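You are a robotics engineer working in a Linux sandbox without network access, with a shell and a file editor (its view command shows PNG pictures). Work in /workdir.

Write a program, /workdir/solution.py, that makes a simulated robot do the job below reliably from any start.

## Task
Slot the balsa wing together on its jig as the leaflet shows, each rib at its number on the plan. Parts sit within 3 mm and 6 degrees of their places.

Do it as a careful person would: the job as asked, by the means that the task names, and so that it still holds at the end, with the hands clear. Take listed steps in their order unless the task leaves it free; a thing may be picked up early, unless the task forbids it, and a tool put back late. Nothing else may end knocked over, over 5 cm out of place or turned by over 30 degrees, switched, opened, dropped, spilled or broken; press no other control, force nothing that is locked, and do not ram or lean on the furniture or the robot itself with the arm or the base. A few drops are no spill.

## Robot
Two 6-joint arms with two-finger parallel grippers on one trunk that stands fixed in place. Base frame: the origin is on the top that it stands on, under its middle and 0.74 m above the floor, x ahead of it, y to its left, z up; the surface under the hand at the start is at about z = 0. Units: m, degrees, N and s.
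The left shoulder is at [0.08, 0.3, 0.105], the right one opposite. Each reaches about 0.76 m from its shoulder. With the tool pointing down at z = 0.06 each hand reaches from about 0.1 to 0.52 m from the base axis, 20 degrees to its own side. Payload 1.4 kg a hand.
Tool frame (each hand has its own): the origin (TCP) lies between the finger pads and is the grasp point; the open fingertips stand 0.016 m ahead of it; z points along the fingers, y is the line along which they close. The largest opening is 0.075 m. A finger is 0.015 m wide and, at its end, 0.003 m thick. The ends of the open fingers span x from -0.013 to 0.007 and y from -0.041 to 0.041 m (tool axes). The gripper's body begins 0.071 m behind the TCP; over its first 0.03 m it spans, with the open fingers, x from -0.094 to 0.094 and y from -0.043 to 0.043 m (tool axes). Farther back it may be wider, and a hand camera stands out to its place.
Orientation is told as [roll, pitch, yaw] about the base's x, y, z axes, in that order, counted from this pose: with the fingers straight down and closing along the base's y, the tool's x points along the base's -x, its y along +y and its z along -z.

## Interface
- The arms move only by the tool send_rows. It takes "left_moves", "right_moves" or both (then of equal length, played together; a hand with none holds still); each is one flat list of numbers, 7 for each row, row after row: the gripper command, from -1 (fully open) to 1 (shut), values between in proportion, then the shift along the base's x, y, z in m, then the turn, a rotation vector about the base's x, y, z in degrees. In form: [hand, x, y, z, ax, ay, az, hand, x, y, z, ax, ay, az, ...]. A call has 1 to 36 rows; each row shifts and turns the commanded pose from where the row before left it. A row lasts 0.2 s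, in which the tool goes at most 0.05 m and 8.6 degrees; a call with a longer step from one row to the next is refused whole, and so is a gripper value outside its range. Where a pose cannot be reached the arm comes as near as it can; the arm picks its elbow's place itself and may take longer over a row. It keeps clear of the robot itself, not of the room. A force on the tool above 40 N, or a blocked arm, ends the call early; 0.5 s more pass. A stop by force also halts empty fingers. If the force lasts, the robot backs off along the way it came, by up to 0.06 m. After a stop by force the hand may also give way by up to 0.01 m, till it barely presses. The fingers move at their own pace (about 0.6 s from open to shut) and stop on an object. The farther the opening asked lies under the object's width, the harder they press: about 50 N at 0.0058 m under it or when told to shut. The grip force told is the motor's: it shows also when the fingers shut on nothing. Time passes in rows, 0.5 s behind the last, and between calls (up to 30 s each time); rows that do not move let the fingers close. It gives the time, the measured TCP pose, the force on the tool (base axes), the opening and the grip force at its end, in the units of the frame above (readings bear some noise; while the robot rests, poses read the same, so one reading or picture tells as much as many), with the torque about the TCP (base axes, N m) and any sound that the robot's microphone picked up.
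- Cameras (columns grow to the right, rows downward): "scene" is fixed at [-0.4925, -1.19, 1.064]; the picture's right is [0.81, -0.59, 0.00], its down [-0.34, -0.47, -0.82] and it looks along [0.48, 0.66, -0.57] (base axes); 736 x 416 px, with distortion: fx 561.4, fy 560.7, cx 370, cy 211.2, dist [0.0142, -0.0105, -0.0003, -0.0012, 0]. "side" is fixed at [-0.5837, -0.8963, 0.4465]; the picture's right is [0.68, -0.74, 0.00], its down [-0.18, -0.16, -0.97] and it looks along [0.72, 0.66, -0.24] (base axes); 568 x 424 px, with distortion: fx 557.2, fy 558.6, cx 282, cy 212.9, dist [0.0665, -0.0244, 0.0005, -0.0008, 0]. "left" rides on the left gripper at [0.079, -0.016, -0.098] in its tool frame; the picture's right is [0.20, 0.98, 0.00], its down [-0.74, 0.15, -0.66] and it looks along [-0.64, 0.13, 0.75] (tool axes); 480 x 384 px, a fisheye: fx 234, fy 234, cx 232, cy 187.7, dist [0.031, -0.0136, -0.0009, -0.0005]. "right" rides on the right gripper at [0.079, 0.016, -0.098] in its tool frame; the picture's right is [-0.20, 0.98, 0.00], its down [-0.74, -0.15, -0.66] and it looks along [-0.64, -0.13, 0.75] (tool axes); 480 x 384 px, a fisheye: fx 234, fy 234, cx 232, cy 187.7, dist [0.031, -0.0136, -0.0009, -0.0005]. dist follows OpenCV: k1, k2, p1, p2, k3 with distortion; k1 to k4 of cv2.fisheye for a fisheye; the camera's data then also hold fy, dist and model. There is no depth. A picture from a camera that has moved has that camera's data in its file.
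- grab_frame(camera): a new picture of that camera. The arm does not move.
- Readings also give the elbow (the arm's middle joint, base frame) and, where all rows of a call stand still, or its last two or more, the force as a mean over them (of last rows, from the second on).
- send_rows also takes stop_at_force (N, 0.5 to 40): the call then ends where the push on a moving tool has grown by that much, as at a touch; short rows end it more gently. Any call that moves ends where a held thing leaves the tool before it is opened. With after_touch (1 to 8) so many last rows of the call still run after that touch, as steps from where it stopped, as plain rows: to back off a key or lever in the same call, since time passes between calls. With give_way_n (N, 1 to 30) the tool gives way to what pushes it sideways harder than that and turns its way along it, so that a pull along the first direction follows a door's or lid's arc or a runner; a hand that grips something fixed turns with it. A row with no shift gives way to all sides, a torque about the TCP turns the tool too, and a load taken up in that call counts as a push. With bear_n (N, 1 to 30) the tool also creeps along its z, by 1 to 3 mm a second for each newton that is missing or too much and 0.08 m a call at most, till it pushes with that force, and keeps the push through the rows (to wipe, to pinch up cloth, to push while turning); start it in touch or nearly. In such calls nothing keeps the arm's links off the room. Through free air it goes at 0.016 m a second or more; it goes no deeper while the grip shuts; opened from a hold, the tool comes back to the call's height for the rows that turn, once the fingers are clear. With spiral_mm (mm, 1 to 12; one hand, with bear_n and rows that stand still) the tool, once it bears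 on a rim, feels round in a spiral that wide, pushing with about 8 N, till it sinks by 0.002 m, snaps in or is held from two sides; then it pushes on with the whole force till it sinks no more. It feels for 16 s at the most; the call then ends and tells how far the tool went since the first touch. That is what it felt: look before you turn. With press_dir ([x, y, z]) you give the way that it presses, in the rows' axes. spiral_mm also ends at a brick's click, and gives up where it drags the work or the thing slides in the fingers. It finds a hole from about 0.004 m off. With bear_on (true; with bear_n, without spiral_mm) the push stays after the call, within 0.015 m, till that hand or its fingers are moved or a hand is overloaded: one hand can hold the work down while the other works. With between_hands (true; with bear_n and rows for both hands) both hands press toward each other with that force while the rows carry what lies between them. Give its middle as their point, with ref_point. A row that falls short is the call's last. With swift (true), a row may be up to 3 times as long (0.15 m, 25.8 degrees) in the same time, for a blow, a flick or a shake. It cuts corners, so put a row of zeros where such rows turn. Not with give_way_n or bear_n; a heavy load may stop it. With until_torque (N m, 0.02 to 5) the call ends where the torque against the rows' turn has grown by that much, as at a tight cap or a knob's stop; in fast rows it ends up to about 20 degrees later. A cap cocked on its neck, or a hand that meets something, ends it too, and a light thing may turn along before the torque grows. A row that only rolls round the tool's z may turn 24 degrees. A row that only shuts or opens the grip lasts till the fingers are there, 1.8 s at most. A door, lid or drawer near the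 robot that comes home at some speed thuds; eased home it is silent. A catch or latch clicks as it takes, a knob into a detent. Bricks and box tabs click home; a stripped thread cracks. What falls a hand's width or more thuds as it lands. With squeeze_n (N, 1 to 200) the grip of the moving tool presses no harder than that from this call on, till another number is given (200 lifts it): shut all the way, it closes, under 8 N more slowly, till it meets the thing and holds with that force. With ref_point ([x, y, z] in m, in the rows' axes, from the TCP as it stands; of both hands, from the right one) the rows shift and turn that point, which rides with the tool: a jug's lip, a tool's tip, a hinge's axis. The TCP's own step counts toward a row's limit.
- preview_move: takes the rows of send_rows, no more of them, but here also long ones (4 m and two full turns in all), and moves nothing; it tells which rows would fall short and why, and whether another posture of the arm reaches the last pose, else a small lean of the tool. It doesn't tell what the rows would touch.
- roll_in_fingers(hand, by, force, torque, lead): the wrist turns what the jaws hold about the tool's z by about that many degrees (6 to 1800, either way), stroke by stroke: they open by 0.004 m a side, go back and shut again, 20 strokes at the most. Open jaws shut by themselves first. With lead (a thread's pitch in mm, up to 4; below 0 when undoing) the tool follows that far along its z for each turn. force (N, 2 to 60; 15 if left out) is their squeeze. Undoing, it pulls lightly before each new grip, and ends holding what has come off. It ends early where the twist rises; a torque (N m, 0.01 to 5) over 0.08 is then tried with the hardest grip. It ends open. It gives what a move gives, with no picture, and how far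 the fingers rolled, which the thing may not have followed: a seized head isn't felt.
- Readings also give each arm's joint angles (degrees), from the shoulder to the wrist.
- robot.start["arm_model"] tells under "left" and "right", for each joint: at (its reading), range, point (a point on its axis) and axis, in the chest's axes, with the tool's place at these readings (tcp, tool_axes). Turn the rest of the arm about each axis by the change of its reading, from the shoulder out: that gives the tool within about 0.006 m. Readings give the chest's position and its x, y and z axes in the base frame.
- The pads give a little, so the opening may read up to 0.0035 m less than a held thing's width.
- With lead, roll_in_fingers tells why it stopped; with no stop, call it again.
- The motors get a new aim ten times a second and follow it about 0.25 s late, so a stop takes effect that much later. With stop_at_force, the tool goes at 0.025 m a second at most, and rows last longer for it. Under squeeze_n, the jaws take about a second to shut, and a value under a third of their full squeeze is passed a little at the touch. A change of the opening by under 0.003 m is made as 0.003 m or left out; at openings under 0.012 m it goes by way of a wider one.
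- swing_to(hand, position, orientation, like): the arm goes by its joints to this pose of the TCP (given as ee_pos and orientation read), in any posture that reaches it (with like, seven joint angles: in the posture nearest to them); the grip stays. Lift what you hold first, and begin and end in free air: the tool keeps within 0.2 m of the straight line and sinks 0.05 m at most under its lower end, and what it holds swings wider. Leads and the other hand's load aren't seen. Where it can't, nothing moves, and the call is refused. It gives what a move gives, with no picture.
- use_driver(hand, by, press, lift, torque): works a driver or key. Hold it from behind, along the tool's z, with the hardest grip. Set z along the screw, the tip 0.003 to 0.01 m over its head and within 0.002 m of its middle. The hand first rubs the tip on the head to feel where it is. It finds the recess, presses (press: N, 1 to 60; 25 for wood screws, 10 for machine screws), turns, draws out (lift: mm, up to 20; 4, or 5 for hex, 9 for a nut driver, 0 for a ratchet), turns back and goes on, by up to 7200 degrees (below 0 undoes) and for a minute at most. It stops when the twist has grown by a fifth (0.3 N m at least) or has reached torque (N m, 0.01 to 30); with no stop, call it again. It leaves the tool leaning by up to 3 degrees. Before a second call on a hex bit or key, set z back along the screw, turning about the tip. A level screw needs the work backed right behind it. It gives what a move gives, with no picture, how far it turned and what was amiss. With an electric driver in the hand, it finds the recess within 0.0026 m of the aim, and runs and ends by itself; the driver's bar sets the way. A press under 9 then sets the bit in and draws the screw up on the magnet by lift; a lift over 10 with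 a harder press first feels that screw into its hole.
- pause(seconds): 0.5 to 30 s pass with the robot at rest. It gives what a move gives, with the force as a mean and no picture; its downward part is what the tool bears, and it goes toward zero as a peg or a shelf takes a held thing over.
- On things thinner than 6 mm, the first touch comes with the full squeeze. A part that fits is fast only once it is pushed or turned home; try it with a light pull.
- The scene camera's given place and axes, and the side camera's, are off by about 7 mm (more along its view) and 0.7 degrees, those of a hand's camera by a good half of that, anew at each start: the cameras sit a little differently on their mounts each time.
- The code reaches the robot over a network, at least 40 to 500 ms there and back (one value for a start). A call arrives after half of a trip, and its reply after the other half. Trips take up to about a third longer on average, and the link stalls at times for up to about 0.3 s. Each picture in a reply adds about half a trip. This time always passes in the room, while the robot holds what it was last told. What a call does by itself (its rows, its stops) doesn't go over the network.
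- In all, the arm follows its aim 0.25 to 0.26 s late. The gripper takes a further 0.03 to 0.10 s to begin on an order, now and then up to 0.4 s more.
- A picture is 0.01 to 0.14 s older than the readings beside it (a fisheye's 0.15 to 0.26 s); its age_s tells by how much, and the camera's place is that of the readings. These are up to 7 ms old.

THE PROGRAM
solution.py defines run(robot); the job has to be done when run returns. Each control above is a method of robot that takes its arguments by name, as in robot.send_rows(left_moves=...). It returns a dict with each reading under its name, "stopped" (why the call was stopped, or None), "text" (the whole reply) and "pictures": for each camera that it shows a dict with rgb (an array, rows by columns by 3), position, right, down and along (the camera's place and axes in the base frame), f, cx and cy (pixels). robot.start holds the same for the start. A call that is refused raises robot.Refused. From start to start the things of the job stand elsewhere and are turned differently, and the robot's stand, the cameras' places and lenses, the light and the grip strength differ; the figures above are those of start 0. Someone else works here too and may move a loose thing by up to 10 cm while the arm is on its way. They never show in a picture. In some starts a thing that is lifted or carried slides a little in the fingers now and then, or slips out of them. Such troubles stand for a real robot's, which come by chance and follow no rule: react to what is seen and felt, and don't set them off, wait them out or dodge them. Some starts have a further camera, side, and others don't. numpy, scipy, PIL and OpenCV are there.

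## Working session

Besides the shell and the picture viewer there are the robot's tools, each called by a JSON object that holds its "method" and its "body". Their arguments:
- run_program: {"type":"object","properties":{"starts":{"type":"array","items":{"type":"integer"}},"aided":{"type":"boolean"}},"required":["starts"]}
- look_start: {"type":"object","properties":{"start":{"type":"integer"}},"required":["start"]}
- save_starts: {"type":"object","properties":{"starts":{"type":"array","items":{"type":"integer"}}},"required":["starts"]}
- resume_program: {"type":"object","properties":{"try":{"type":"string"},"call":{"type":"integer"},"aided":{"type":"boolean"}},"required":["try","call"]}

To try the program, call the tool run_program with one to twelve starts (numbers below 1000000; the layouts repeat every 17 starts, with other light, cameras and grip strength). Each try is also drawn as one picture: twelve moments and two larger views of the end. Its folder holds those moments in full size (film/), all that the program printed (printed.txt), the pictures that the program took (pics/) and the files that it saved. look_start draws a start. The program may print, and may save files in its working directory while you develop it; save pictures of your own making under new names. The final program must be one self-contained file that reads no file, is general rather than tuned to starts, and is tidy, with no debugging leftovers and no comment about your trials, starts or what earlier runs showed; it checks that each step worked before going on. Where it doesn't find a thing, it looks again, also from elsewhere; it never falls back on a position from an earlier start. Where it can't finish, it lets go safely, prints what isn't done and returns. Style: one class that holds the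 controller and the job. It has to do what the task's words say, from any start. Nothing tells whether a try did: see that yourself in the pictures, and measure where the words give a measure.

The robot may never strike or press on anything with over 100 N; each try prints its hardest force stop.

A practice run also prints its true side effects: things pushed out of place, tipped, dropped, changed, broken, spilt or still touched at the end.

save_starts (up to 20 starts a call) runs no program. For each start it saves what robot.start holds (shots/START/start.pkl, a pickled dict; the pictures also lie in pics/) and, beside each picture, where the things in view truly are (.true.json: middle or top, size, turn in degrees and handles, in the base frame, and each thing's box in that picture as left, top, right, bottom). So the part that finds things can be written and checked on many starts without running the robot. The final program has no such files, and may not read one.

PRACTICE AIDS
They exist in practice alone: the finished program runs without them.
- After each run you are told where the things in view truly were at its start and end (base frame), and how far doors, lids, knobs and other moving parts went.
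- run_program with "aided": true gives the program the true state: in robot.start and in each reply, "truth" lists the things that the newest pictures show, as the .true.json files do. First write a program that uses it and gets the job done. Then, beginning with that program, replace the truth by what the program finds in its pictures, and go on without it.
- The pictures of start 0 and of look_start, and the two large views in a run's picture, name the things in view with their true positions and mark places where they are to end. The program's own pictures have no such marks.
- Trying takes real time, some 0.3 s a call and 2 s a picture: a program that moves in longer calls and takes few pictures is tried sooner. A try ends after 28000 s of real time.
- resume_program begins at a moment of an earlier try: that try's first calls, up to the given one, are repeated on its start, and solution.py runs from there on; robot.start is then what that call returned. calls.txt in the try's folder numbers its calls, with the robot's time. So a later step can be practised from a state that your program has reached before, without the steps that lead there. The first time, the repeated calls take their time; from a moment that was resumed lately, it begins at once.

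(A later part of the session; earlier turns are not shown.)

{"method": "run_program", "body": {"starts": [35,36,40,41,42,43,44,45,46,47,50,67], "aided": true}}

```text
start 35: the program ran to its end; ended at 1278 s after 623 calls; force stops 0; side effects: none; picture: runs/016_start35/film.png
truly, at the start (base frame, m): number one rib middle [0.388, -0.329, 0.018], turned 180.0 degrees; number two rib middle [0.289, -0.326, 0.018], turned -180.0 degrees; number three rib middle [0.454, -0.324, 0.018], turned 180.0 degrees; number four rib middle [0.223, -0.322, 0.018], turned -180.0 degrees; number five rib middle [0.355, -0.32, 0.018], turned -180.0 degrees; number six rib middle [0.487, -0.317, 0.018], turned -180.0 degrees; number seven rib middle [0.256, -0.315, 0.018], turned -180.0 degrees; number eight rib middle [0.421, -0.313, 0.018], turned -180.0 degrees; number nine rib middle [0.322, -0.311, 0.018], turned -180.0 degrees; main spar middle [0.357, 0.058, 0.019], turned -82.0 degrees; rear spar middle [0.381, 0.254, 0.018], turned 0.0 degrees; trailing edge strip middle [0.38, 0.372, 0.016], turned 6.0 degrees; leading edge dowel middle [0.383, 0.286, 0.016], turned 0.0 degrees; top spar middle [0.383, 0.32, 0.016], turned 0.0 degrees; wing tip block middle [0.476, -0.012, 0.008], turned -5.0 degrees; black gear middle [0.343, -0.51, 0.019], turned -90.0 degrees
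truly, at the end (base frame, m): number one rib middle [0.304, 0.15, 0.024], turned -90.0 degrees; number two rib middle [0.302, 0.11, 0.024], turned -90.0 degrees; number three rib middle [0.3, 0.07, 0.024], turned -90.0 degrees; number four rib middle [0.298, 0.03, 0.024], turned -90.0 degrees; number five rib middle [0.295, -0.01, 0.024], turned -90.0 degrees; number six rib middle [0.293, -0.05, 0.024], turned -90.0 degrees; number seven rib middle [0.291, -0.09, 0.024], turned -90.0 degrees; number eight rib middle [0.289, -0.13, 0.024], turned -90.0 degrees; number nine rib middle [0.287, -0.17, 0.024], turned -90.0 degrees; main spar middle [0.271, -0.013, 0.019], turned -90.0 degrees; rear spar middle [0.317, -0.013, 0.018], turned -90.0 degrees; trailing edge strip middle [0.365, -0.007, 0.016], turned -90.0 degrees; leading edge dowel middle [0.24, -0.007, 0.019], turned -90.0 degrees; top spar middle [0.271, -0.006, 0.033], turned -90.0 degrees; wing tip block middle [0.295, -0.189, 0.02], turned -90.0 degrees; ball bearing middle [0.233, -0.51, 0.017], turned -90.0 degrees
The wing is slotted together.
calls 623 sim 1278.4 cpu 135 wall 1214

start 36: the program ran to its end; ended at 1485 s after 757 calls; force stops 0; side effects: none; picture: runs/016_start36/film.png
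truly, at the start (base frame, m): number one rib middle [0.388, -0.229, 0.018], turned 180.0 degrees; number two rib middle [0.289, -0.226, 0.018], turned -180.0 degrees; number three rib middle [0.454, -0.224, 0.018], turned 180.0 degrees; number four rib middle [0.223, -0.222, 0.018], turned -180.0 degrees; number five rib middle [0.355, -0.22, 0.018], turned -180.0 degrees; number six rib middle [0.487, -0.217, 0.018], turned -180.0 degrees; number seven rib middle [0.256, -0.215, 0.018], turned -180.0 degrees; number eight rib middle [0.421, -0.213, 0.018], turned -180.0 degrees; number nine rib middle [0.322, -0.211, 0.018], turned -180.0 degrees; main spar middle [0.24, 0.111, 0.019], turned -156.0 degrees; rear spar middle [0.381, 0.354, 0.018], turned 0.0 degrees; trailing edge strip middle [0.38, 0.472, 0.016], turned 6.0 degrees; leading edge dowel middle [0.383, 0.386, 0.016], turned 0.0 degrees; top spar middle [0.383, 0.42, 0.016], turned 0.0 degrees; wing tip block middle [0.6, -0.244, 0.008], turned 171.0 degrees; black gear middle [0.343, -0.41, 0.019], turned -90.0 degrees
truly, at the end (base frame, m): number one rib middle [0.304, 0.25, 0.024], turned -90.0 degrees; number two rib middle [0.302, 0.21, 0.024], turned -90.0 degrees; number three rib middle [0.3, 0.17, 0.024], turned -90.0 degrees; number four rib middle [0.298, 0.13, 0.024], turned -90.0 degrees; number five rib middle [0.295, 0.09, 0.024], turned -90.0 degrees; number six rib middle [0.293, 0.05, 0.024], turned -90.0 degrees; number seven rib middle [0.291, 0.01, 0.024], turned -90.0 degrees; number eight rib middle [0.289, -0.03, 0.024], turned -90.0 degrees; number nine rib middle [0.287, -0.07, 0.024], turned -90.0 degrees; main spar middle [0.271, 0.087, 0.019], turned -90.0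 degrees; rear spar middle [0.317, 0.087, 0.018], turned -90.0 degrees; trailing edge strip middle [0.365, 0.093, 0.016], turned -90.0 degrees; leading edge dowel middle [0.24, 0.093, 0.019], turned -90.0 degrees; top spar middle [0.271, 0.094, 0.033], turned -90.0 degrees; wing tip block middle [0.295, -0.089, 0.02], turned -89.0 degrees; output gear middle [0.288, -0.46, 0.026], turned -90.0 degrees
the right arm doesn't reach where the tip block needs it
The wing is slotted together.
calls 757 sim 1484.7 cpu 141 wall 1325

start 40: the program ran to its end; ended at 1398 s after 716 calls; force stops 0; side effects: none; picture: runs/016_start40/film.png
truly, at the start (base frame, m): number one rib middle [0.388, -0.229, 0.018], turned 180.0 degrees; number two rib middle [0.289, -0.226, 0.018], turned -180.0 degrees; number three rib middle [0.454, -0.224, 0.018], turned 180.0 degrees; number four rib middle [0.223, -0.222, 0.018], turned -180.0 degrees; number five rib middle [0.355, -0.22, 0.018], turned -180.0 degrees; number six rib middle [0.487, -0.217, 0.018], turned -180.0 degrees; number seven rib middle [0.256, -0.215, 0.018], turned -180.0 degrees; number eight rib middle [0.421, -0.213, 0.018], turned -180.0 degrees; number nine rib middle [0.322, -0.211, 0.018], turned -180.0 degrees; main spar middle [0.321, 0.02, 0.019], turned 125.0 degrees; rear spar middle [0.381, 0.354, 0.018], turned 0.0 degrees; trailing edge strip middle [0.38, 0.472, 0.016], turned 6.0 degrees; leading edge dowel middle [0.383, 0.386, 0.016], turned 0.0 degrees; top spar middle [0.383, 0.42, 0.016], turned 0.0 degrees; wing tip block middle [0.477, 0.021, 0.008], turned 4.0 degrees; black gear middle [0.343, -0.41, 0.019], turned -90.0 degrees
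truly, at the end (base frame, m): number one rib middle [0.305, 0.25, 0.024], turned -90.0 degrees; number two rib middle [0.303, 0.21, 0.024], turned -90.0 degrees; number three rib middle [0.3, 0.17, 0.024], turned -90.0 degrees; number four rib middle [0.298, 0.13, 0.024], turned -90.0 degrees; number five rib middle [0.296, 0.09, 0.024], turned -90.0 degrees; number six rib middle [0.294, 0.05, 0.024], turned -90.0 degrees; number seven rib middle [0.292, 0.01, 0.024], turned -90.0 degrees; number eight rib middle [0.289, -0.03, 0.024], turned -90.0 degrees; number nine rib middle [0.287, -0.07, 0.024], turned -90.0 degrees; main spar middle [0.271, 0.087, 0.019], turned -90.0 degrees; rear spar middle [0.317, 0.087, 0.018], turned -90.0 degrees; trailing edge strip middle [0.365, 0.093, 0.016], turned -90.0 degrees; leading edge dowel middle [0.241, 0.093, 0.019], turned -90.0 degrees; top spar middle [0.272, 0.094, 0.033], turned -90.0 degrees; wing tip block middle [0.295, -0.089, 0.02], turned -91.0 degrees; ball bearing middle [0.233, -0.41, 0.017], turned -90.0 degrees
The wing is slotted together.
calls 716 sim 1397.6 cpu 130 wall 1316

start 41: the program ran to its end; ended at 2394 s after 1077 calls; force stops 0; side effects: none; picture: runs/016_start41/film.png
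truly, at the start (base frame, m): number one rib middle [0.388, -0.229, 0.018], turned 180.0 degrees; number two rib middle [0.289, -0.226, 0.018], turned -180.0 degrees; number three rib middle [0.454, -0.224, 0.018], turned 180.0 degrees; number four rib middle [0.223, -0.222, 0.018], turned -180.0 degrees; number five rib middle [0.355, -0.22, 0.018], turned -180.0 degrees; number six rib middle [0.487, -0.217, 0.018], turned -180.0 degrees; number seven rib middle [0.256, -0.215, 0.018], turned -180.0 degrees; number eight rib middle [0.421, -0.213, 0.018], turned -180.0 degrees; number nine rib middle [0.322, -0.211, 0.018], turned -180.0 degrees; main spar middle [0.296, 0.096, 0.019], turned 118.0 degrees; rear spar middle [0.381, 0.354, 0.018], turned 0.0 degrees; trailing edge strip middle [0.38, 0.472, 0.016], turned 6.0 degrees; leading edge dowel middle [0.383, 0.386, 0.016], turned 0.0 degrees; top spar middle [0.383, 0.42, 0.016], turned 0.0 degrees; wing tip block middle [0.465, 0.028, 0.008], turned 3.0 degrees; black gear middle [0.343, -0.41, 0.019], turned -90.0 degrees
truly, at the end (base frame, m): number one rib middle [0.304, 0.25, 0.024], turned -90.0 degrees; number two rib middle [0.302, 0.21, 0.024], turned -90.0 degrees; number three rib middle [0.3, 0.17, 0.024], turned -90.0 degrees; number four rib middle [0.298, 0.13, 0.024], turned -90.0 degrees; number five rib middle [0.295, 0.09, 0.024], turned -90.0 degrees; number six rib middle [0.293, 0.05, 0.024], turned -90.0 degrees; number seven rib middle [0.291, 0.01, 0.024], turned -90.0 degrees; number eight rib middle [0.289, -0.03, 0.024], turned -90.0 degrees; number nine rib middle [0.286, -0.07, 0.024], turned -90.0 degrees; main spar middle [0.271, 0.086, 0.019], turned -90.0 degrees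; rear spar middle [0.317, 0.087, 0.018], turned -90.0 degrees; trailing edge strip middle [0.364, 0.093, 0.016], turned -90.0 degrees; leading edge dowel middle [0.239, 0.093, 0.019], turned -90.0 degrees; top spar middle [0.337, 0.42, 0.017], turned 0.0 degrees; wing tip block middle [0.296, -0.088, 0.02], turned -90.0 degrees; ball bearing middle [0.233, -0.41, 0.017], turned -90.0 degrees
the rib 4 isn't where it was
the left arm stopped: stopped in row 6 (left hand): the held thing left the tool; the commanded pose is now the measured one
the top spar isn't where it was
the top spar isn't where it was
the top spar isn't where it was
the top spar isn't where it was
the top spar isn't where it was
the top spar isn't where it was
the top spar isn't where it was
the top spar isn't where it was
the top spar isn't where it was
the top spar isn't where it was
the top spar isn't where it was
Not done, for the top spar doesn't go into its seat. Left to fit: top spar.
calls 1077 sim 2393.5 cpu 325 wall 1968

start 42: the program ran to its end; ended at 1414 s after 664 calls; force stops 0; side effects: none; picture: runs/016_start42/film.png
truly, at the start (base frame, m): number one rib middle [0.388, -0.329, 0.018], turned 180.0 degrees; number two rib middle [0.289, -0.326, 0.018], turned -180.0 degrees; number three rib middle [0.454, -0.324, 0.018], turned 180.0 degrees; number four rib middle [0.223, -0.322, 0.018], turned -180.0 degrees; number five rib middle [0.355, -0.32, 0.018], turned -180.0 degrees; number six rib middle [0.487, -0.317, 0.018], turned -180.0 degrees; number seven rib middle [0.256, -0.315, 0.018], turned -180.0 degrees; number eight rib middle [0.421, -0.313, 0.018], turned -180.0 degrees; number nine rib middle [0.322, -0.311, 0.018],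 turned -180.0 degrees; main spar middle [0.233, 0.01, 0.019], turned -19.0 degrees; rear spar middle [0.381, 0.254, 0.018], turned 0.0 degrees; trailing edge strip middle [0.38, 0.372, 0.016], turned 6.0 degrees; leading edge dowel middle [0.383, 0.286, 0.016], turned 0.0 degrees; top spar middle [0.383, 0.32, 0.016], turned 0.0 degrees; wing tip block middle [0.454, 0.023, 0.008], turned -11.0 degrees; black gear middle [0.343, -0.51, 0.019], turned -90.0 degrees
truly, at the end (base frame, m): number one rib middle [0.304, 0.15, 0.024], turned -90.0 degrees; number two rib middle [0.302, 0.11, 0.024], turned -90.0 degrees; number three rib middle [0.3, 0.07, 0.024], turned -90.0 degrees; number four rib middle [0.297, 0.03, 0.024], turned -90.0 degrees; number five rib middle [0.295, -0.01, 0.024], turned -90.0 degrees; number six rib middle [0.293, -0.05, 0.024], turned -90.0 degrees; number seven rib middle [0.291, -0.09, 0.024], turned -90.0 degrees; number eight rib middle [0.288, -0.13, 0.024], turned -90.0 degrees; number nine rib middle [0.286, -0.17, 0.024], turned -90.0 degrees; main spar middle [0.271, -0.013, 0.019], turned -90.0 degrees; rear spar middle [0.317, -0.013, 0.018], turned -90.0 degrees; trailing edge strip middle [0.365, -0.007, 0.016], turned -90.0 degrees; leading edge dowel middle [0.24, -0.007, 0.019], turned -90.0 degrees; top spar middle [0.271, -0.006, 0.033], turned -90.0 degrees; wing tip block middle [0.295, -0.188, 0.02], turned -89.0 degrees; ball bearing middle [0.233, -0.51, 0.017], turned -90.0 degrees
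the tip block isn't where it was
The wing is slotted together.
calls 664 sim 1414.2 cpu 126 wall 1336

start 43: the program ran to its end; ended at 1286 s after 672 calls; force stops 0; side effects: none; picture: runs/016_start43/film.png
truly, at the start (base frame, m): number one rib middle [0.388, -0.229, 0.018], turned 180.0 degrees; number two rib middle [0.289, -0.226, 0.018], turned -180.0 degrees; number three rib middle [0.454, -0.224, 0.018], turned 180.0 degrees; number four rib middle [0.223, -0.222, 0.018], turned -180.0 degrees; number five rib middle [0.355, -0.22, 0.018], turned -180.0 degrees; number six rib middle [0.487, -0.217, 0.018], turned -180.0 degrees; number seven rib middle [0.256, -0.215, 0.018], turned -180.0 degrees; number eight rib middle [0.421, -0.213, 0.018], turned -180.0 degrees; number nine rib middle [0.322, -0.211, 0.018], turned -180.0 degrees; main spar middle [0.292, 0.214, 0.019], turned 13.0 degrees; rear spar middle [0.381, 0.354, 0.018], turned 0.0 degrees; trailing edge strip middle [0.38, 0.472, 0.016], turned 6.0 degrees; leading edge dowel middle [0.383, 0.386, 0.016], turned 0.0 degrees; top spar middle [0.383, 0.42, 0.016], turned 0.0 degrees; wing tip block middle [0.454, 0.011, 0.008], turned 0.0 degrees; black gear middle [0.343, -0.41, 0.019], turned -90.0 degrees
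truly, at the end (base frame, m): number one rib middle [0.305, 0.25, 0.024], turned -90.0 degrees; number two rib middle [0.302, 0.21, 0.024], turned -90.0 degrees; number three rib middle [0.3, 0.17, 0.024], turned -90.0 degrees; number four rib middle [0.298, 0.13, 0.024], turned -90.0 degrees; number five rib middle [0.296, 0.09, 0.024], turned -90.0 degrees; number six rib middle [0.293, 0.05, 0.024], turned -90.0 degrees; number seven rib middle [0.291, 0.01, 0.024], turned -90.0 degrees; number eight rib middle [0.289, -0.03, 0.024], turned -90.0 degrees; number nine rib middle [0.286, -0.07, 0.024], turned -90.0 degrees; main spar middle [0.271, 0.087, 0.019], turned -90.0 degrees; rear spar middle [0.317, 0.087, 0.018], turned -90.0 degrees; trailing edge strip middle [0.364, 0.093, 0.016], turned -90.0 degrees; leading edge dowel middle [0.24, 0.094, 0.019], turned -90.0 degrees; top spar middle [0.271, 0.094, 0.033], turned -90.0 degrees; wing tip block middle [0.296, -0.089, 0.02], turned -89.0 degrees; ball bearing middle [0.233, -0.41, 0.017], turned -90.0 degrees
The wing is slotted together.
calls 672 sim 1286.0 cpu 123 wall 1230

start 44: the program ran to its end; ended at 1432 s after 670 calls; force stops 0; side effects: none; picture: runs/016_start44/film.png
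truly, at the start (base frame, m): number one rib middle [0.388, -0.329, 0.018], turned 180.0 degrees; number two rib middle [0.289, -0.326, 0.018], turned -180.0 degrees; number three rib middle [0.454, -0.324, 0.018], turned 180.0 degrees; number four rib middle [0.223, -0.322, 0.018], turned -180.0 degrees; number five rib middle [0.355, -0.32, 0.018], turned -180.0 degrees; number six rib middle [0.487, -0.317, 0.018], turned -180.0 degrees; number seven rib middle [0.256, -0.315, 0.018], turned -180.0 degrees; number eight rib middle [0.421, -0.313, 0.018], turned -180.0 degrees; number nine rib middle [0.322, -0.311, 0.018], turned -180.0 degrees; main spar middle [0.287, -0.032, 0.019], turned -78.0 degrees; rear spar middle [0.381, 0.254, 0.018], turned 0.0 degrees; trailing edge strip middle [0.38, 0.372, 0.016], turned 6.0 degrees; leading edge dowel middle [0.383, 0.286, 0.016], turned 0.0 degrees; top spar middle [0.383, 0.32, 0.016], turned 0.0 degrees; wing tip block middle [0.598, -0.3, 0.008], turned -89.0 degrees; black gear middle [0.343, -0.51, 0.019], turned -90.0 degrees
truly, at the end (base frame, m): number one rib middle [0.305, 0.15, 0.024], turned -90.0 degrees; number two rib middle [0.302, 0.11, 0.024], turned -90.0 degrees; number three rib middle [0.3, 0.07, 0.024], turned -90.0 degrees; number four rib middle [0.298, 0.03, 0.024], turned -90.0 degrees; number five rib middle [0.295, -0.01, 0.024], turned -90.0 degrees; number six rib middle [0.293, -0.05, 0.024], turned -90.0 degrees; number seven rib middle [0.291, -0.09, 0.024], turned -90.0 degrees; number eight rib middle [0.289, -0.13, 0.024], turned -90.0 degrees; number nine rib middle [0.286, -0.17, 0.024], turned -90.0 degrees; main spar middle [0.271, -0.013, 0.019], turned -90.0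 degrees; rear spar middle [0.317, -0.013, 0.018], turned -90.0 degrees; trailing edge strip middle [0.365, -0.007, 0.016], turned -90.0 degrees; leading edge dowel middle [0.24, -0.007, 0.019], turned -90.0 degrees; top spar middle [0.271, -0.006, 0.033], turned -90.0 degrees; wing tip block middle [0.296, -0.189, 0.02], turned -91.0 degrees; ball bearing middle [0.233, -0.51, 0.017], turned -90.0 degrees
The wing is slotted together.
calls 670 sim 1432.3 cpu 129 wall 1275

start 45: the program ran to its end; ended at 1168 s after 612 calls; force stops 0; side effects: none; picture: runs/016_start45/film.png
truly, at the start (base frame, m): number one rib middle [0.388, -0.329, 0.018], turned 180.0 degrees; number two rib middle [0.289, -0.326, 0.018], turned -180.0 degrees; number three rib middle [0.454, -0.324, 0.018], turned 180.0 degrees; number four rib middle [0.223, -0.322, 0.018], turned -180.0 degrees; number five rib middle [0.355, -0.32, 0.018], turned -180.0 degrees; number six rib middle [0.487, -0.317, 0.018], turned -180.0 degrees; number seven rib middle [0.256, -0.315, 0.018], turned -180.0 degrees; number eight rib middle [0.421, -0.313, 0.018], turned -180.0 degrees; number nine rib middle [0.322, -0.311, 0.018], turned -180.0 degrees; main spar middle [0.381, 0.222, 0.019], turned 0.0 degrees; rear spar middle [0.381, 0.254, 0.018], turned 0.0 degrees; trailing edge strip middle [0.38, 0.372, 0.016], turned 6.0 degrees; leading edge dowel middle [0.383, 0.286, 0.016], turned 0.0 degrees; top spar middle [0.383, 0.32, 0.016], turned 0.0 degrees; wing tip block middle [0.451, -0.07, 0.008], turned 160.0 degrees; black gear middle [0.343, -0.51, 0.019], turned -90.0 degrees
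truly, at the end (base frame, m): number one rib middle [0.305, 0.15, 0.024], turned -90.0 degrees; number two rib middle [0.303, 0.11, 0.024], turned -90.0 degrees; number three rib middle [0.3, 0.07, 0.024], turned -90.0 degrees; number four rib middle [0.298, 0.03, 0.024], turned -90.0 degrees; number five rib middle [0.296, -0.01, 0.024], turned -90.0 degrees; number six rib middle [0.294, -0.05, 0.024], turned -90.0 degrees; number seven rib middle [0.291, -0.09, 0.024], turned -90.0 degrees; number eight rib middle [0.289, -0.13, 0.024], turned -90.0 degrees; number nine rib middle [0.287, -0.17, 0.024], turned -90.0 degrees; main spar middle [0.271, -0.013, 0.019], turned -90.0 degrees; rear spar middle [0.317, -0.013, 0.018], turned -90.0 degrees; trailing edge strip middle [0.364, -0.007, 0.016], turned -90.0 degrees; leading edge dowel middle [0.241, -0.006, 0.019], turned -90.0 degrees; top spar middle [0.271, -0.007, 0.033], turned -90.0 degrees; wing tip block middle [0.296, -0.189, 0.02], turned -89.0 degrees; ball bearing middle [0.233, -0.51, 0.017], turned -90.0 degrees
The wing is slotted together.
calls 612 sim 1167.5 cpu 97 wall 1074

start 46: the program ran to its end; ended at 1086 s after 584 calls; force stops 0; side effects: none; picture: runs/016_start46/film.png
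truly, at the start (base frame, m): number one rib middle [0.388, -0.329, 0.018], turned 180.0 degrees; number two rib middle [0.289, -0.326, 0.018], turned -180.0 degrees; number three rib middle [0.454, -0.324, 0.018], turned 180.0 degrees; number four rib middle [0.223, -0.322, 0.018], turned -180.0 degrees; number five rib middle [0.355, -0.32, 0.018], turned -180.0 degrees; number six rib middle [0.487, -0.317, 0.018], turned -180.0 degrees; number seven rib middle [0.256, -0.315, 0.018], turned -180.0 degrees; number eight rib middle [0.421, -0.313, 0.018], turned -180.0 degrees; number nine rib middle [0.322, -0.311, 0.018], turned -180.0 degrees; main spar middle [0.381, 0.222, 0.019], turned 0.0 degrees; rear spar middle [0.381, 0.254, 0.018], turned 0.0 degrees; trailing edge strip middle [0.38, 0.372, 0.016], turned 6.0 degrees; leading edge dowel middle [0.383, 0.286, 0.016], turned 0.0 degrees; top spar middle [0.383, 0.32, 0.016], turned 0.0 degrees; wing tip block middle [0.459, -0.022, 0.008], turned -6.0 degrees; black gear middle [0.343, -0.51, 0.019], turned -90.0 degrees
truly, at the end (base frame, m): number one rib middle [0.304, 0.15, 0.024], turned -90.0 degrees; number two rib middle [0.302, 0.11, 0.024], turned -90.0 degrees; number three rib middle [0.3, 0.07, 0.024], turned -90.0 degrees; number four rib middle [0.298, 0.03, 0.024], turned -90.0 degrees; number five rib middle [0.296, -0.01, 0.024], turned -90.0 degrees; number six rib middle [0.294, -0.05, 0.024], turned -90.0 degrees; number seven rib middle [0.291, -0.09, 0.024], turned -90.0 degrees; number eight rib middle [0.289, -0.13, 0.024], turned -90.0 degrees; number nine rib middle [0.287, -0.17, 0.024], turned -90.0 degrees; main spar middle [0.271, -0.013, 0.019], turned -90.0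 degrees; rear spar middle [0.317, -0.013, 0.018], turned -90.0 degrees; trailing edge strip middle [0.365, -0.007, 0.016], turned -90.0 degrees; leading edge dowel middle [0.24, -0.006, 0.019], turned -90.0 degrees; top spar middle [0.271, -0.006, 0.033], turned -90.0 degrees; wing tip block middle [0.296, -0.189, 0.02], turned -90.0 degrees; ball bearing middle [0.233, -0.51, 0.017], turned -90.0 degrees
The wing is slotted together.
calls 584 sim 1085.6 cpu 95 wall 1042

start 47: the program ran to its end; ended at 1398 s after 723 calls; force stops 1, the hardest at 40 N; side effects: none; picture: runs/016_start47/film.png
truly, at the start (base frame, m): number one rib middle [0.388, -0.229, 0.018], turned 180.0 degrees; number two rib middle [0.289, -0.226, 0.018], turned -180.0 degrees; number three rib middle [0.454, -0.224, 0.018], turned 180.0 degrees; number four rib middle [0.223, -0.222, 0.018], turned -180.0 degrees; number five rib middle [0.355, -0.22, 0.018], turned -180.0 degrees; number six rib middle [0.487, -0.217, 0.018], turned -180.0 degrees; number seven rib middle [0.256, -0.215, 0.018], turned -180.0 degrees; number eight rib middle [0.421, -0.213, 0.018], turned -180.0 degrees; number nine rib middle [0.322, -0.211, 0.018], turned -180.0 degrees; main spar middle [0.327, 0.186, 0.019], turned -159.0 degrees; rear spar middle [0.381, 0.354, 0.018], turned 0.0 degrees; trailing edge strip middle [0.38, 0.472, 0.016], turned 6.0 degrees; leading edge dowel middle [0.383, 0.386, 0.016], turned 0.0 degrees; top spar middle [0.383, 0.42, 0.016], turned 0.0 degrees; wing tip block middle [0.458, 0.028, 0.008], turned -171.0 degrees; black gear middle [0.343, -0.41, 0.019], turned -90.0 degrees
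truly, at the end (base frame, m): number one rib middle [0.305, 0.25, 0.024], turned -90.0 degrees; number two rib middle [0.303, 0.21, 0.024], turned -90.0 degrees; number three rib middle [0.3, 0.17, 0.024], turned -90.0 degrees; number four rib middle [0.298, 0.13, 0.024], turned -90.0 degrees; number five rib middle [0.296, 0.09, 0.024], turned -90.0 degrees; number six rib middle [0.294, 0.05, 0.024], turned -90.0 degrees; number seven rib middle [0.292, 0.01, 0.024], turned -90.0 degrees; number eight rib middle [0.289, -0.03, 0.024], turned -90.0 degrees; number nine rib middle [0.287, -0.07, 0.024], turned -90.0 degrees; main spar middle [0.271, 0.087, 0.019], turned -90.0 degrees; rear spar middle [0.317, 0.087, 0.018], turned -90.0 degrees; trailing edge strip middle [0.365, 0.093, 0.016], turned -90.0 degrees; leading edge dowel middle [0.241, 0.093, 0.019], turned -90.0 degrees; top spar middle [0.271, 0.093, 0.033], turned -90.0 degrees; wing tip block middle [0.296, -0.089, 0.02], turned -90.0 degrees; ball bearing middle [0.233, -0.41, 0.017], turned -90.0 degrees
the left arm stopped: stopped in row 1 (left hand): the force on the tool passed its limit at 40 N (the readings are from after the stop); the commanded pose is now the measured one
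The wing is slotted together.
calls 723 sim 1398.3 cpu 129 wall 1311

start 50: the program ran to its end; ended at 1407 s after 616 calls; force stops 0; side effects: none; picture: runs/016_start50/film.png
truly, at the start (base frame, m): number one rib middle [0.388, -0.229, 0.018], turned 180.0 degrees; number two rib middle [0.289, -0.226, 0.018], turned -180.0 degrees; number three rib middle [0.454, -0.224, 0.018], turned 180.0 degrees; number four rib middle [0.223, -0.222, 0.018], turned -180.0 degrees; number five rib middle [0.355, -0.22, 0.018], turned -180.0 degrees; number six rib middle [0.487, -0.217, 0.018], turned -180.0 degrees; number seven rib middle [0.256, -0.215, 0.018], turned -180.0 degrees; number eight rib middle [0.421, -0.213, 0.018], turned -180.0 degrees; number nine rib middle [0.322, -0.211, 0.018], turned -180.0 degrees; main spar middle [0.244, 0.065, 0.019], turned -131.0 degrees; rear spar middle [0.384, 0.341, 0.018], turned 1.0 degrees; trailing edge strip middle [0.38, 0.472, 0.016], turned 6.0 degrees; leading edge dowel middle [0.383, 0.386, 0.016], turned 0.0 degrees; top spar middle [0.383, 0.42, 0.016], turned 0.0 degrees; wing tip block middle [0.428, -0.057, 0.008], turned 179.0 degrees; black gear middle [0.343, -0.41, 0.019], turned -90.0 degrees
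truly, at the end (base frame, m): number one rib middle [0.305, 0.25, 0.024], turned -90.0 degrees; number two rib middle [0.302, 0.21, 0.024], turned -90.0 degrees; number three rib middle [0.3, 0.17, 0.024], turned -90.0 degrees; number four rib middle [0.298, 0.13, 0.024], turned -90.0 degrees; number five rib middle [0.295, 0.09, 0.024], turned -90.0 degrees; number six rib middle [0.293, 0.05, 0.024], turned -90.0 degrees; number seven rib middle [0.291, 0.01, 0.024], turned -90.0 degrees; number eight rib middle [0.289, -0.03, 0.024], turned -90.0 degrees; number nine rib middle [0.287, -0.07, 0.024], turned -90.0 degrees; main spar middle [0.271, 0.086, 0.019], turned -90.0 degrees; rear spar middle [0.317, 0.086, 0.018], turned -90.0 degrees; trailing edge strip middle [0.365, 0.093, 0.016], turned -90.0 degrees; leading edge dowel middle [0.383, 0.386, 0.016], turned 0.0 degrees; top spar middle [0.383, 0.42, 0.016], turned 0.0 degrees; wing tip block middle [0.438, -0.056, 0.016], turned 52.0 degrees; ball bearing middle [0.233, -0.41, 0.017], turned -90.0 degrees
the tip block isn't where it was
Not done, for no grip reaches the tip block. Left to fit: tip block, dowel, top spar.
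calls 616 sim 1407.3 cpu 168 wall 1297

start 67: the program ran to its end; ended at 1978 s after 835 calls; force stops 0; side effects: none; picture: runs/016_start67/film.png
truly, at the start (base frame, m): number one rib middle [0.388, -0.229, 0.018], turned 180.0 degrees; number two rib middle [0.289, -0.226, 0.018], turned -180.0 degrees; number three rib middle [0.454, -0.224, 0.018], turned 180.0 degrees; number four rib middle [0.223, -0.222, 0.018], turned -180.0 degrees; number five rib middle [0.355, -0.22, 0.018], turned -180.0 degrees; number six rib middle [0.487, -0.217, 0.018], turned -180.0 degrees; number seven rib middle [0.256, -0.215, 0.018], turned -180.0 degrees; number eight rib middle [0.421, -0.213, 0.018], turned -180.0 degrees; number nine rib middle [0.322, -0.211, 0.018], turned -180.0 degrees; main spar middle [0.244, 0.065, 0.019], turned -131.0 degrees; rear spar middle [0.384, 0.341, 0.018], turned 1.0 degrees; trailing edge strip middle [0.38, 0.472, 0.016], turned 6.0 degrees; leading edge dowel middle [0.383, 0.386, 0.016], turned 0.0 degrees; top spar middle [0.383, 0.42, 0.016], turned 0.0 degrees; wing tip block middle [0.428, -0.057, 0.008], turned 179.0 degrees; black gear middle [0.343, -0.41, 0.019], turned -90.0 degrees
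truly, at the end (base frame, m): number one rib middle [0.305, 0.25, 0.024], turned -90.0 degrees; number two rib middle [0.303, 0.21, 0.024], turned -90.0 degrees; number three rib middle [0.301, 0.17, 0.024], turned -90.0 degrees; number four rib middle [0.298, 0.13, 0.024], turned -90.0 degrees; number five rib middle [0.296, 0.09, 0.024], turned -90.0 degrees; number six rib middle [0.294, 0.05, 0.024], turned -90.0 degrees; number seven rib middle [0.292, 0.01, 0.024], turned -90.0 degrees; number eight rib middle [0.289, -0.03, 0.024], turned -90.0 degrees; number nine rib middle [0.287, -0.07, 0.024], turned -90.0 degrees; main spar middle [0.271, 0.087, 0.019], turned -90.0 degrees; rear spar middle [0.317, 0.087, 0.018], turned -90.0 degrees; trailing edge strip middle [0.365, 0.093, 0.016], turned -90.0 degrees; leading edge dowel middle [0.241, 0.093, 0.019], turned -90.0 degrees; top spar middle [0.272, 0.093, 0.033], turned -90.0 degrees; wing tip block middle [0.296, -0.088, 0.02], turned -90.0 degrees; ball bearing middle [0.233, -0.41, 0.017], turned -90.0 degrees
the tip block isn't where it was
The wing is slotted together.
calls 835 sim 1977.4 cpu 160 wall 1653
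```

```bash
cd /workdir; python tools/ev.py 16 2>&1 | tail -40; grep -n "plan top spar" runs/016_start41/dbg.txt | head -3; grep -n "plan tip" runs/016_start50/dbg.txt runs/016_start67/dbg.txt; cat tools/dl.sh
```

```text
35
36
40
41
   [724] STOP stopped in row 6 (left hand): the held thing left the tool; the commanded pose is now the 
   [719-734] top spar [0.383, 0.42, 0.016] -> [0.337, 0.42, 0.017] yaw 0.0 tilt 61
42
43
44
45
46
47
   [252] STOP stopped in row 1 (left hand): the force on the tool passed its limit at 40 N (the readings
50
   [588-591] tip block [0.428, -0.057, 0.008] -> [0.438, -0.056, 0.016] yaw 52.0 tilt 90
67
   [30-178] wing leaflet [0.593, 0.082, 0.133] -> [0.595, -0.061, 0.133] yaw -73.0 tilt 0
   [644-647] tip block [0.428, -0.057, 0.008] -> [0.434, -0.057, 0.015] yaw 179.0 tilt 29
   [647-654] tip block [0.434, -0.057, 0.015] -> [0.433, -0.056, 0.008] yaw 179.0 tilt 0
657:[712] plan top spar left grip 4 fetch [0 0] 0.0 direct 0.0 None
691:[751] plan top spar left grip 3 fetch [0 0] 6.4 direct 6.4 None
739:[782] plan top spar right grip 10 fetch [0 0] 21.4 direct 21.4 None
runs/016_start50/dbg.txt:573:[578] plan tip block right grip 12 fetch [0 3] 3.4 direct 33.7 (array([ 283.8 , -182.5 ,   13.36]), -55)
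runs/016_start67/dbg.txt:626:[634] plan tip block right grip 12 fetch [0 3] 3.6 direct 34.3 (array([ 281.03, -181.52,   13.32]), -55)
runs/016_start67/dbg.txt:659:[671] plan tip block right grip 12 fetch [0 0] 2.5 direct 40.5 (array([ 281.  , -181.48,   13.33]), -55)
runs/016_start67/dbg.txt:693:[709] plan tip block right grip 3 fetch [0 0] 0.3 direct 0.3 None
#!/bin/bash
# dl.sh run start from to pattern
f=$(printf "/workdir/runs/%03d_start%s/dbg.txt" $1 $2)
awk -v a=$3 -v b=$4 '{n=substr($1,2)+0; if(n>=a&&n<=b) print}' $f | grep -E "$5" | sed -E 's/([0-9]\.[0-9])[0-9]+([] ,])/\1\2/g; s/ +/ /g; s/\[ /[/g; s/ \]/]/g' | cut -c1-${6:-150}
```

```bash
cd /workdir && tools/dl.sh 16 41 712 800 "state|plan|TROUBLE|steer|gap|shows|cand" 170; echo; tools/dl.sh 16 50 578 616 "state|plan|TROUBLE|steer|gap|shows|look" 200; echo;  tools/dl.sh 16 67 634 690 "state|plan|TROUBLE|steer|gap|shows" 170
```

```text
[712] shows dowel 64 64 138 0 2666
[712] state dowel [0.0 -0.8 -0.7 0.2 -0.1 0.1] 1.8 1.1 truth (array([-0.7, 1.5 , -0.3]), -90.0, 0, [0.0, 0.0])
[712] state dowel [0.0 -0.8 -0.7 0.2 -0.1 0.1] 1.8 1.1 truth (array([-0.7, 1.5 , -0.3]), -90.0, 0, [0.0, 0.0])
[712] state top spar [114.7 329.8 -16.0 -0.0 0.0 89.9] 498.4 384.1 truth (array([112. , 327.5, -16.3]), 0.0, 0, [0.0, 0.0])
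[712] plan top spar left grip 4 fetch [0 0] 0.0 direct 0.0 None
[716] shows top spar 73 69 109 0 2300
[716] steer [-1.8 0.2 -0.1 -0.2 0.1 0.0] aim [0.0 0.0 -0. -0.1 -0.0 -0.0] trim [-0.7 -2.4 0.9 0.0 0. 0.2]
[719] shows top spar 51 51 108 0 3502
[719] steer [-0.6 -0.6 1.1 0.1 -0.0 0.2] aim [-0.0 0. 0. 0.3 -0.0 -0.0] trim [-0.0 -2.6 0.4 -0.0 0.0 0.0]
[721] gap 5.3
[724] TROUBLE the left arm stopped: stopped in row 6 (left hand): the held thing left the tool; the commanded pose is now the measured one
[728] TROUBLE the left arm stopped: stopped in row 6 (left hand): the held thing left the tool; the commanded pose is now the measured one
[749] cand top spar -323.9 [274. 366. 47.] 77 0.1 173 1519 2315
[749] cand slide 1.0 0.2 -1.0
[749] cand slide -1.0 0.2 -1.0
[749] cand top spar 37.3 [268. 78. 18.] 1 0.4 177 13 1997
[749] cand top spar 28.9 [268. 84. 18.] -179 0.4 176 13 2002
[749] cand top spar -10.0 [325. 421. 13.] -89 0.2 258 1 2098
[749] cand top spar -9.4 [331. 421. 13.] 91 0.2 258 1 2101
[749] cand top spar -7.9 [325. 421. 13.] -89 0.2 257 1 2092
[749] cand top spar -3.9 [331. 421. 13.] 91 0.2 259 1 2106
[749] cand top spar -8.6 [331. 421. 13.] 91 0.2 258 1 2105
[751] cand slide 21.0 0.1 -1.8
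[751] cand slide -21.0 0.1 -1.8
[751] cand top spar 47.5 [268. 90. 16.] 2 0.5 149 13 1624
[751] cand top spar 47.1 [268. 96. 16.] -178 0.5 144 13 1565
[751] state top spar [-1.4 0.2 -12.2 1.1 19.4 0.7] 16.9 16.7 truth (array([66. , 327.5, -15.3]), 0.0, 61, [0.0, 0.0])
[751] plan top spar left grip 3 fetch [0 0] 6.4 direct 6.4 None
[756] shows top spar 32 31 35 2 467
[756] steer [2.2 0.3 -0.2 0.0 -0.5 -0.0] aim [0.0 -0.0 0.0 -0. -0.9 -0.4] trim [-0.0 -0.8 -0.3 -0.1 0.0 -0.0]
[759] shows top spar 14 19 25 11 668
[759] shows top spar 14 19 25 10 661
[759] shows top spar 14 14 25 10 658
[759] TROUBLE the top spar isn't where it was
[780] cand slide -48.0 0.0 0.0
[780] cand slide -48.0 0.0 0.0
[780] cand top spar -11.6 [269. 37. 14.] 1 0.5 117 258 845
[780] cand top spar 22.7 [267. 139. 16.] -178 0.6 89 47 746
[780] cand slide 4.0 0.3 -0.8
[780] cand slide -4.0 0.3 -0.8
[780] cand top spar 38.4 [268. 77. 17.] 1 0.4 172 9 1552
[780] cand top spar 39.4 [268. 83. 17.] -179 0.4 168 9 1545
[780] cand slide 2.0 1.8 0.4
[780] cand slide -2.0 1.8 0.4
[780] cand top spar -14.3 [325. 421. 13.] -89 0.2 259 1 2112
[780] cand top spar -14.4 [331. 421. 13.] 91 0.1 258 1 2112
[780] cand slide -1.0 1.8 0.4
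[780] cand slide 1.0 1.8 0.4
[780] cand top spar -13.4 [331. 421. 13.] 91 0.2 259 1 2118
[780] cand top spar -12.3 [325. 421. 13.] -89 0.2 259 1 2115
[780] cand top spar -4.2 [324. 420. 13.] -89 0.2 260 1 2128
[780] cand slide -1.0 1.8 0.4
[780] cand slide 1.0 1.8 0.4
[780] cand top spar -10.6 [331. 421. 13.] 91 0.2 259 1 2124
[780] cand top spar -8.9 [325. 421. 13.] -89 0.2 259 1 2117
[780] cand slide -1.0 1.7 0.4
[780] cand slide 1.0 1.7 0.4
[780] cand top spar -11.7 [331. 421. 13.] 91 0.2 259 1 2115
[780] cand top spar -11.8 [325. 421. 13.] -89 0.2 259 1 2115
[782] cand slide -48.0 0.0 0.0
[782] cand slide -48.0 0.0 0.0
[782] cand top spar 39.8 [268. 116. 16.] -180 0.6 99 17 1700
[782] cand top spar -72.8 [270. 14. 16.] 1 0.4 130 494 1755
[782] state top spar [-1.3 19.4 -12.5 -0.6 15.2 -0.2] 24.8 24.9 truth (array([66. , 327.5, -15.3]), 0.0, 61, [0.0, 0.0])
[782] plan top spar right grip 10 fetch [0 0] 21.4 direct 21.4 None
[786] shows top spar 14 23 38 106 496
[786] shows top spar 14 23 38 106 493
[786] shows top spar 15 15 38 106 492
[786] TROUBLE the top spar isn't where it was

[578] look r ri:72/68 rira:49/107 ji:61/169 masp:35/84! resp:68/88 tred:62/128 ri3:58/35 ri4:59/40 ri5:55/55 ri6:57/79 ri7:59/90 ri8:56/99 ri9:36/109!
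[578] shows rib 9 37 37 108 0 1588
[578] state rib 9 [0. -0. 0. 0. 0. 0.] 0.0 0.0 truth (array([0.5, 0.5, 0.]), -90.0, 0, [0.0, 0.0])
[578] state rib 9 [0. -0. 0. 0. 0. 0.] 0.0 0.0 truth (array([0.5, 0.5, 0.]), -90.0, 0, [0.0, 0.0])
[578] state tip block [157.9 55.6 -12. 0.0 -0.1 -90.5] 214.4 176.7 truth (array([132.7, 32.1 , -12.]), 179.0, 0, [0.0, 0.0])
[578] plan tip block right grip 12 fetch [0 3] 3.4 direct 33.7 (array([283.8 , -182.5 , 13.3]), -55)
[582] look r ri:57/99 rira:40/28 ji:45/205s8! masp:31/68! resp:48/82 tred:38/99! ri3:63/13 ri4:60/18 ri5:54/43 ri6:56/68 ri7:55/80 ri8:57/91s4 ri9:56/90 tibl:61/115
[582] shows tip block 64 65 117 0 5329
[582] steer [-0.1 -1.0 -2.1 -0.2 -0.0 0.0] aim [0.1 -0.5 -0. 0.0 -0.5 -0.2] trim [-4.5 -1.3 -3.3 0.2 0.1 0.2]
[585] look r ri:48/101 rira:44/30 ji:51/162s6! masp:30/50! resp:46/79s3 tred:38/88! ri3:63/7! ri4:60/12 ri5:55/23 ri6:51/60 ri7:51/81 ri8:57/94 ri9:55/79 tibl:69/121
[585] shows tip block 70 71 121 0 6770
[585] steer [-0.3 -1.6 -1.1 -0.1 0.1 -0.0] aim [-0.0 -0.2 0.2 -0.0 -0.0 -0.1] trim [-3.7 -0.9 -2.9 0.3 -0.0 0.1]
[588] look r ri:56/92 rira:51/28 ji:49/161s8! masp:34/47! resp:50/78s4 tred:37/88! ri3:59/10 ri4:61/12 ri5:57/26 ri6:55/59 ri7:53/80 ri8:57/95s3 ri9:56/79 tibl:71/120
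[588] shows tip block 72 73 120 0 6763
[588] steer [-0.3 0.2 1.3 0.1 -0.1 -0.0] aim [0.0 -0.1 0.1 -0.0 0.1 -0.] trim [-3.7 -0.5 -3.5 0.2 0.0 0.2]
[591] look r ri:52/83 rira:45/30 ji:51/132s5 masp:31/35! resp:49/80 tred:37/85! ri4:58/11 ri5:57/22 ri6:56/49 ri7:60/78 ri8:58/95 ri9:58/70 tibl:4/117!
[591] shows tip block 3 4 116 2607 7510
[591] shows tip block 3 5 118 2602 7549
[591] shows tip block 3 3 117 2603 7556
[591] TROUBLE the tip block isn't where it was
[598] look l le:64/78 ji:78/305 rira:50/289 masp:72/185 resp:66/151 tred:69/126 ri1:40/76 ri2:56/82 ri3:63/76 ri4:60/60 ri5:56/77 ri6:59/73 ri7:44/71 ri8:48/63 ri9:57/72
[600] look l le:59/76 ji:77/149 masp:41/104 resp:35/87! tred:68/189 ri3:70/56 ri4:52/120s4 ri5:60/112 ri6:62/91 ri7:51/58 ri8:57/27 ri9:55/11
[602] look l le:57/75 stra:61/105 ji:62/313s4 masp:26/53! resp:50/90 tred:66/145 ri1:43/118 ri2:57/115 ri3:59/85 ri4:58/51 ri5:65/26 ri6:66/15 ri7:63/10 do:59/23
[604] look l le:76/77 stra:44/391 ji:78/204 masp:28/17! resp:69/36 tred:66/85 ri1:54/77 ri2:57/73 ri3:61/42 ri4:58/16 do:52/117 tosp:50/152
[607] look r ri:55/79 ji:67/296 rira:49/306 masp:70/161 resp:71/140 tred:69/139 ri1:50/32 ri2:56/61 ri3:64/71 ri4:54/83 ri5:58/79 ri6:67/76 ri7:66/55 ri8:50/53 ri9:54/64
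[609] look r ri:51/80 rira:58/241 ji:64/234 masp:36/49! resp:42/43 tred:54/106 ri4:67/13 ri5:69/13 ri6:71/26 ri7:63/44 ri8:57/67 ri9:56/100
[611] look r ri:68/80 rira:50/554 ri7:74/10 ri8:67/10 ri9:64/12
[613] look r ri:68/80 rira:55/396
[615] look r ri:67/76 rira:53/229 ji:63/269 masp:41/40 resp:53/71 tred:68/89 ri5:59/26 ri6:59/67 ri7:58/77 ri8:58/62 ri9:54/21 tibl:67/102
[615] state tip block [158.5 55.8 4.0 -69.0 70.0 -69.3] 231.7 214.5 truth (array([142.7, 33.1 , -4.]), 52.0, 90, [0.0, 0.0])

[634] shows rib 9 49 49 83 0 1475
[634] state rib 9 [0.2 1.2 -1.5 -1.0 -0.2 -0.1] 2.4 0.6 truth (array([0.5, 0.5, 0.]), -90.0, 0, [0.0, 0.0])
[634] state rib 9 [0.2 1.2 -1.5 -1.0 -0.2 -0.1] 2.4 0.6 truth (array([0.5, 0.5, 0.]), -90.0, 0, [0.0, 0.0])
[634] state tip block [157.8 55.6 -11.9 0.0 -0.0 -90.4] 214.3 179.6 truth (array([132.7, 32.1 , -12.]), 179.0, 0, [0.0, 0.0])
[634] plan tip block right grip 12 fetch [0 3] 3.6 direct 34.3 (array([281.0, -181.5, 13.3]), -55)
[638] shows tip block 67 69 110 0 5185
[638] steer [1.3 1.4 1.9 0.6 -0.5 -0.1] aim [0.1 -0.6 -0. 0.0 -0.4 -0.3] trim [-2.6 -0.7 -0.5 -0.0 0.5 -0.]
[641] shows tip block 74 73 120 0 6665
[641] steer [-2.0 -0.8 -2.6 -0.1 0.4 -0.0] aim [-0.4 0.4 -0.0 -0.0 -0.0 0.0] trim [-1.4 0.5 0.7 -0.0 0.2 0.1]
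[644] shows tip block 70 71 119 0 6586
[644] steer [-0.2 0.0 0.4 0.1 0.0 -0.0] aim [0.0 0.0 -0.0 0.0 0.1 -0.0] trim [-1.3 0.6 0.4 -0.0 0.1 0.1]
[647] shows tip block 4 24 116 654 6602
[647] shows tip block 4 25 117 666 6600
[647] shows tip block 4 4 117 667 6597
[647] TROUBLE the tip block isn't where it was
[671] state tip block [163.1 55.9 -12.3 0.2 -0.5 -91.2] 219.4 162.7 truth (array([137.7, 33.1 , -12.]), 179.0, 0, [0.0, 0.0])
[671] plan tip block right grip 12 fetch [0 0] 2.5 direct 40.5 (array([281. , -181.4, 13.3]), -55)
[675] shows tip block 76 77 111 0 5134
[675] steer [-0.7 -0.0 -0.4 0.0 0.1 -0.1] aim [-0.6 0.2 -0. 0.0 -0.1 0.1] trim [0.3 -0.2 -0.7 -0.0 0.0 0.0]
[678] shows tip block 76 76 137 0 6895
[678] steer [-1.5 -0.7 -0.9 -0.3 0.5 -0.0] aim [0.0 -0.2 0.2 0.0 0.0 -0.0] trim [1.2 0.6 -0.2 0.1 -0.3 0.1]
[681] shows tip block 76 76 136 0 6876
[681] steer [-0.8 -0.3 0.3 -0.1 0.0 -0.1] aim [0.2 -0.4 0.3 -0. -0.0 -0.0] trim [1.7 0.6 -0.3 0.1 -0.3 0.1]
[684] shows tip block 74 74 124 0 7668
[684] steer [2.0 1.9 1.8 0.3 -0.5 -0.1] aim [-0.0 -0.0 0.1 0. 0.0 -0.0] trim [0.1 -0.6 -1.3 -0.0 0.0 0.2]
[687] shows tip block 70 70 136 0 7618
[687] steer [-0.8 -0.0 -0.8 -0.1 0.2 -0.0] aim [-0.1 0.2 -0.1 -0.0 0.0 0.0] trim [0.2 -0.3 -1.2 -0.0 -0.1 0.3]
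[689] gap 30.599999999999998
```

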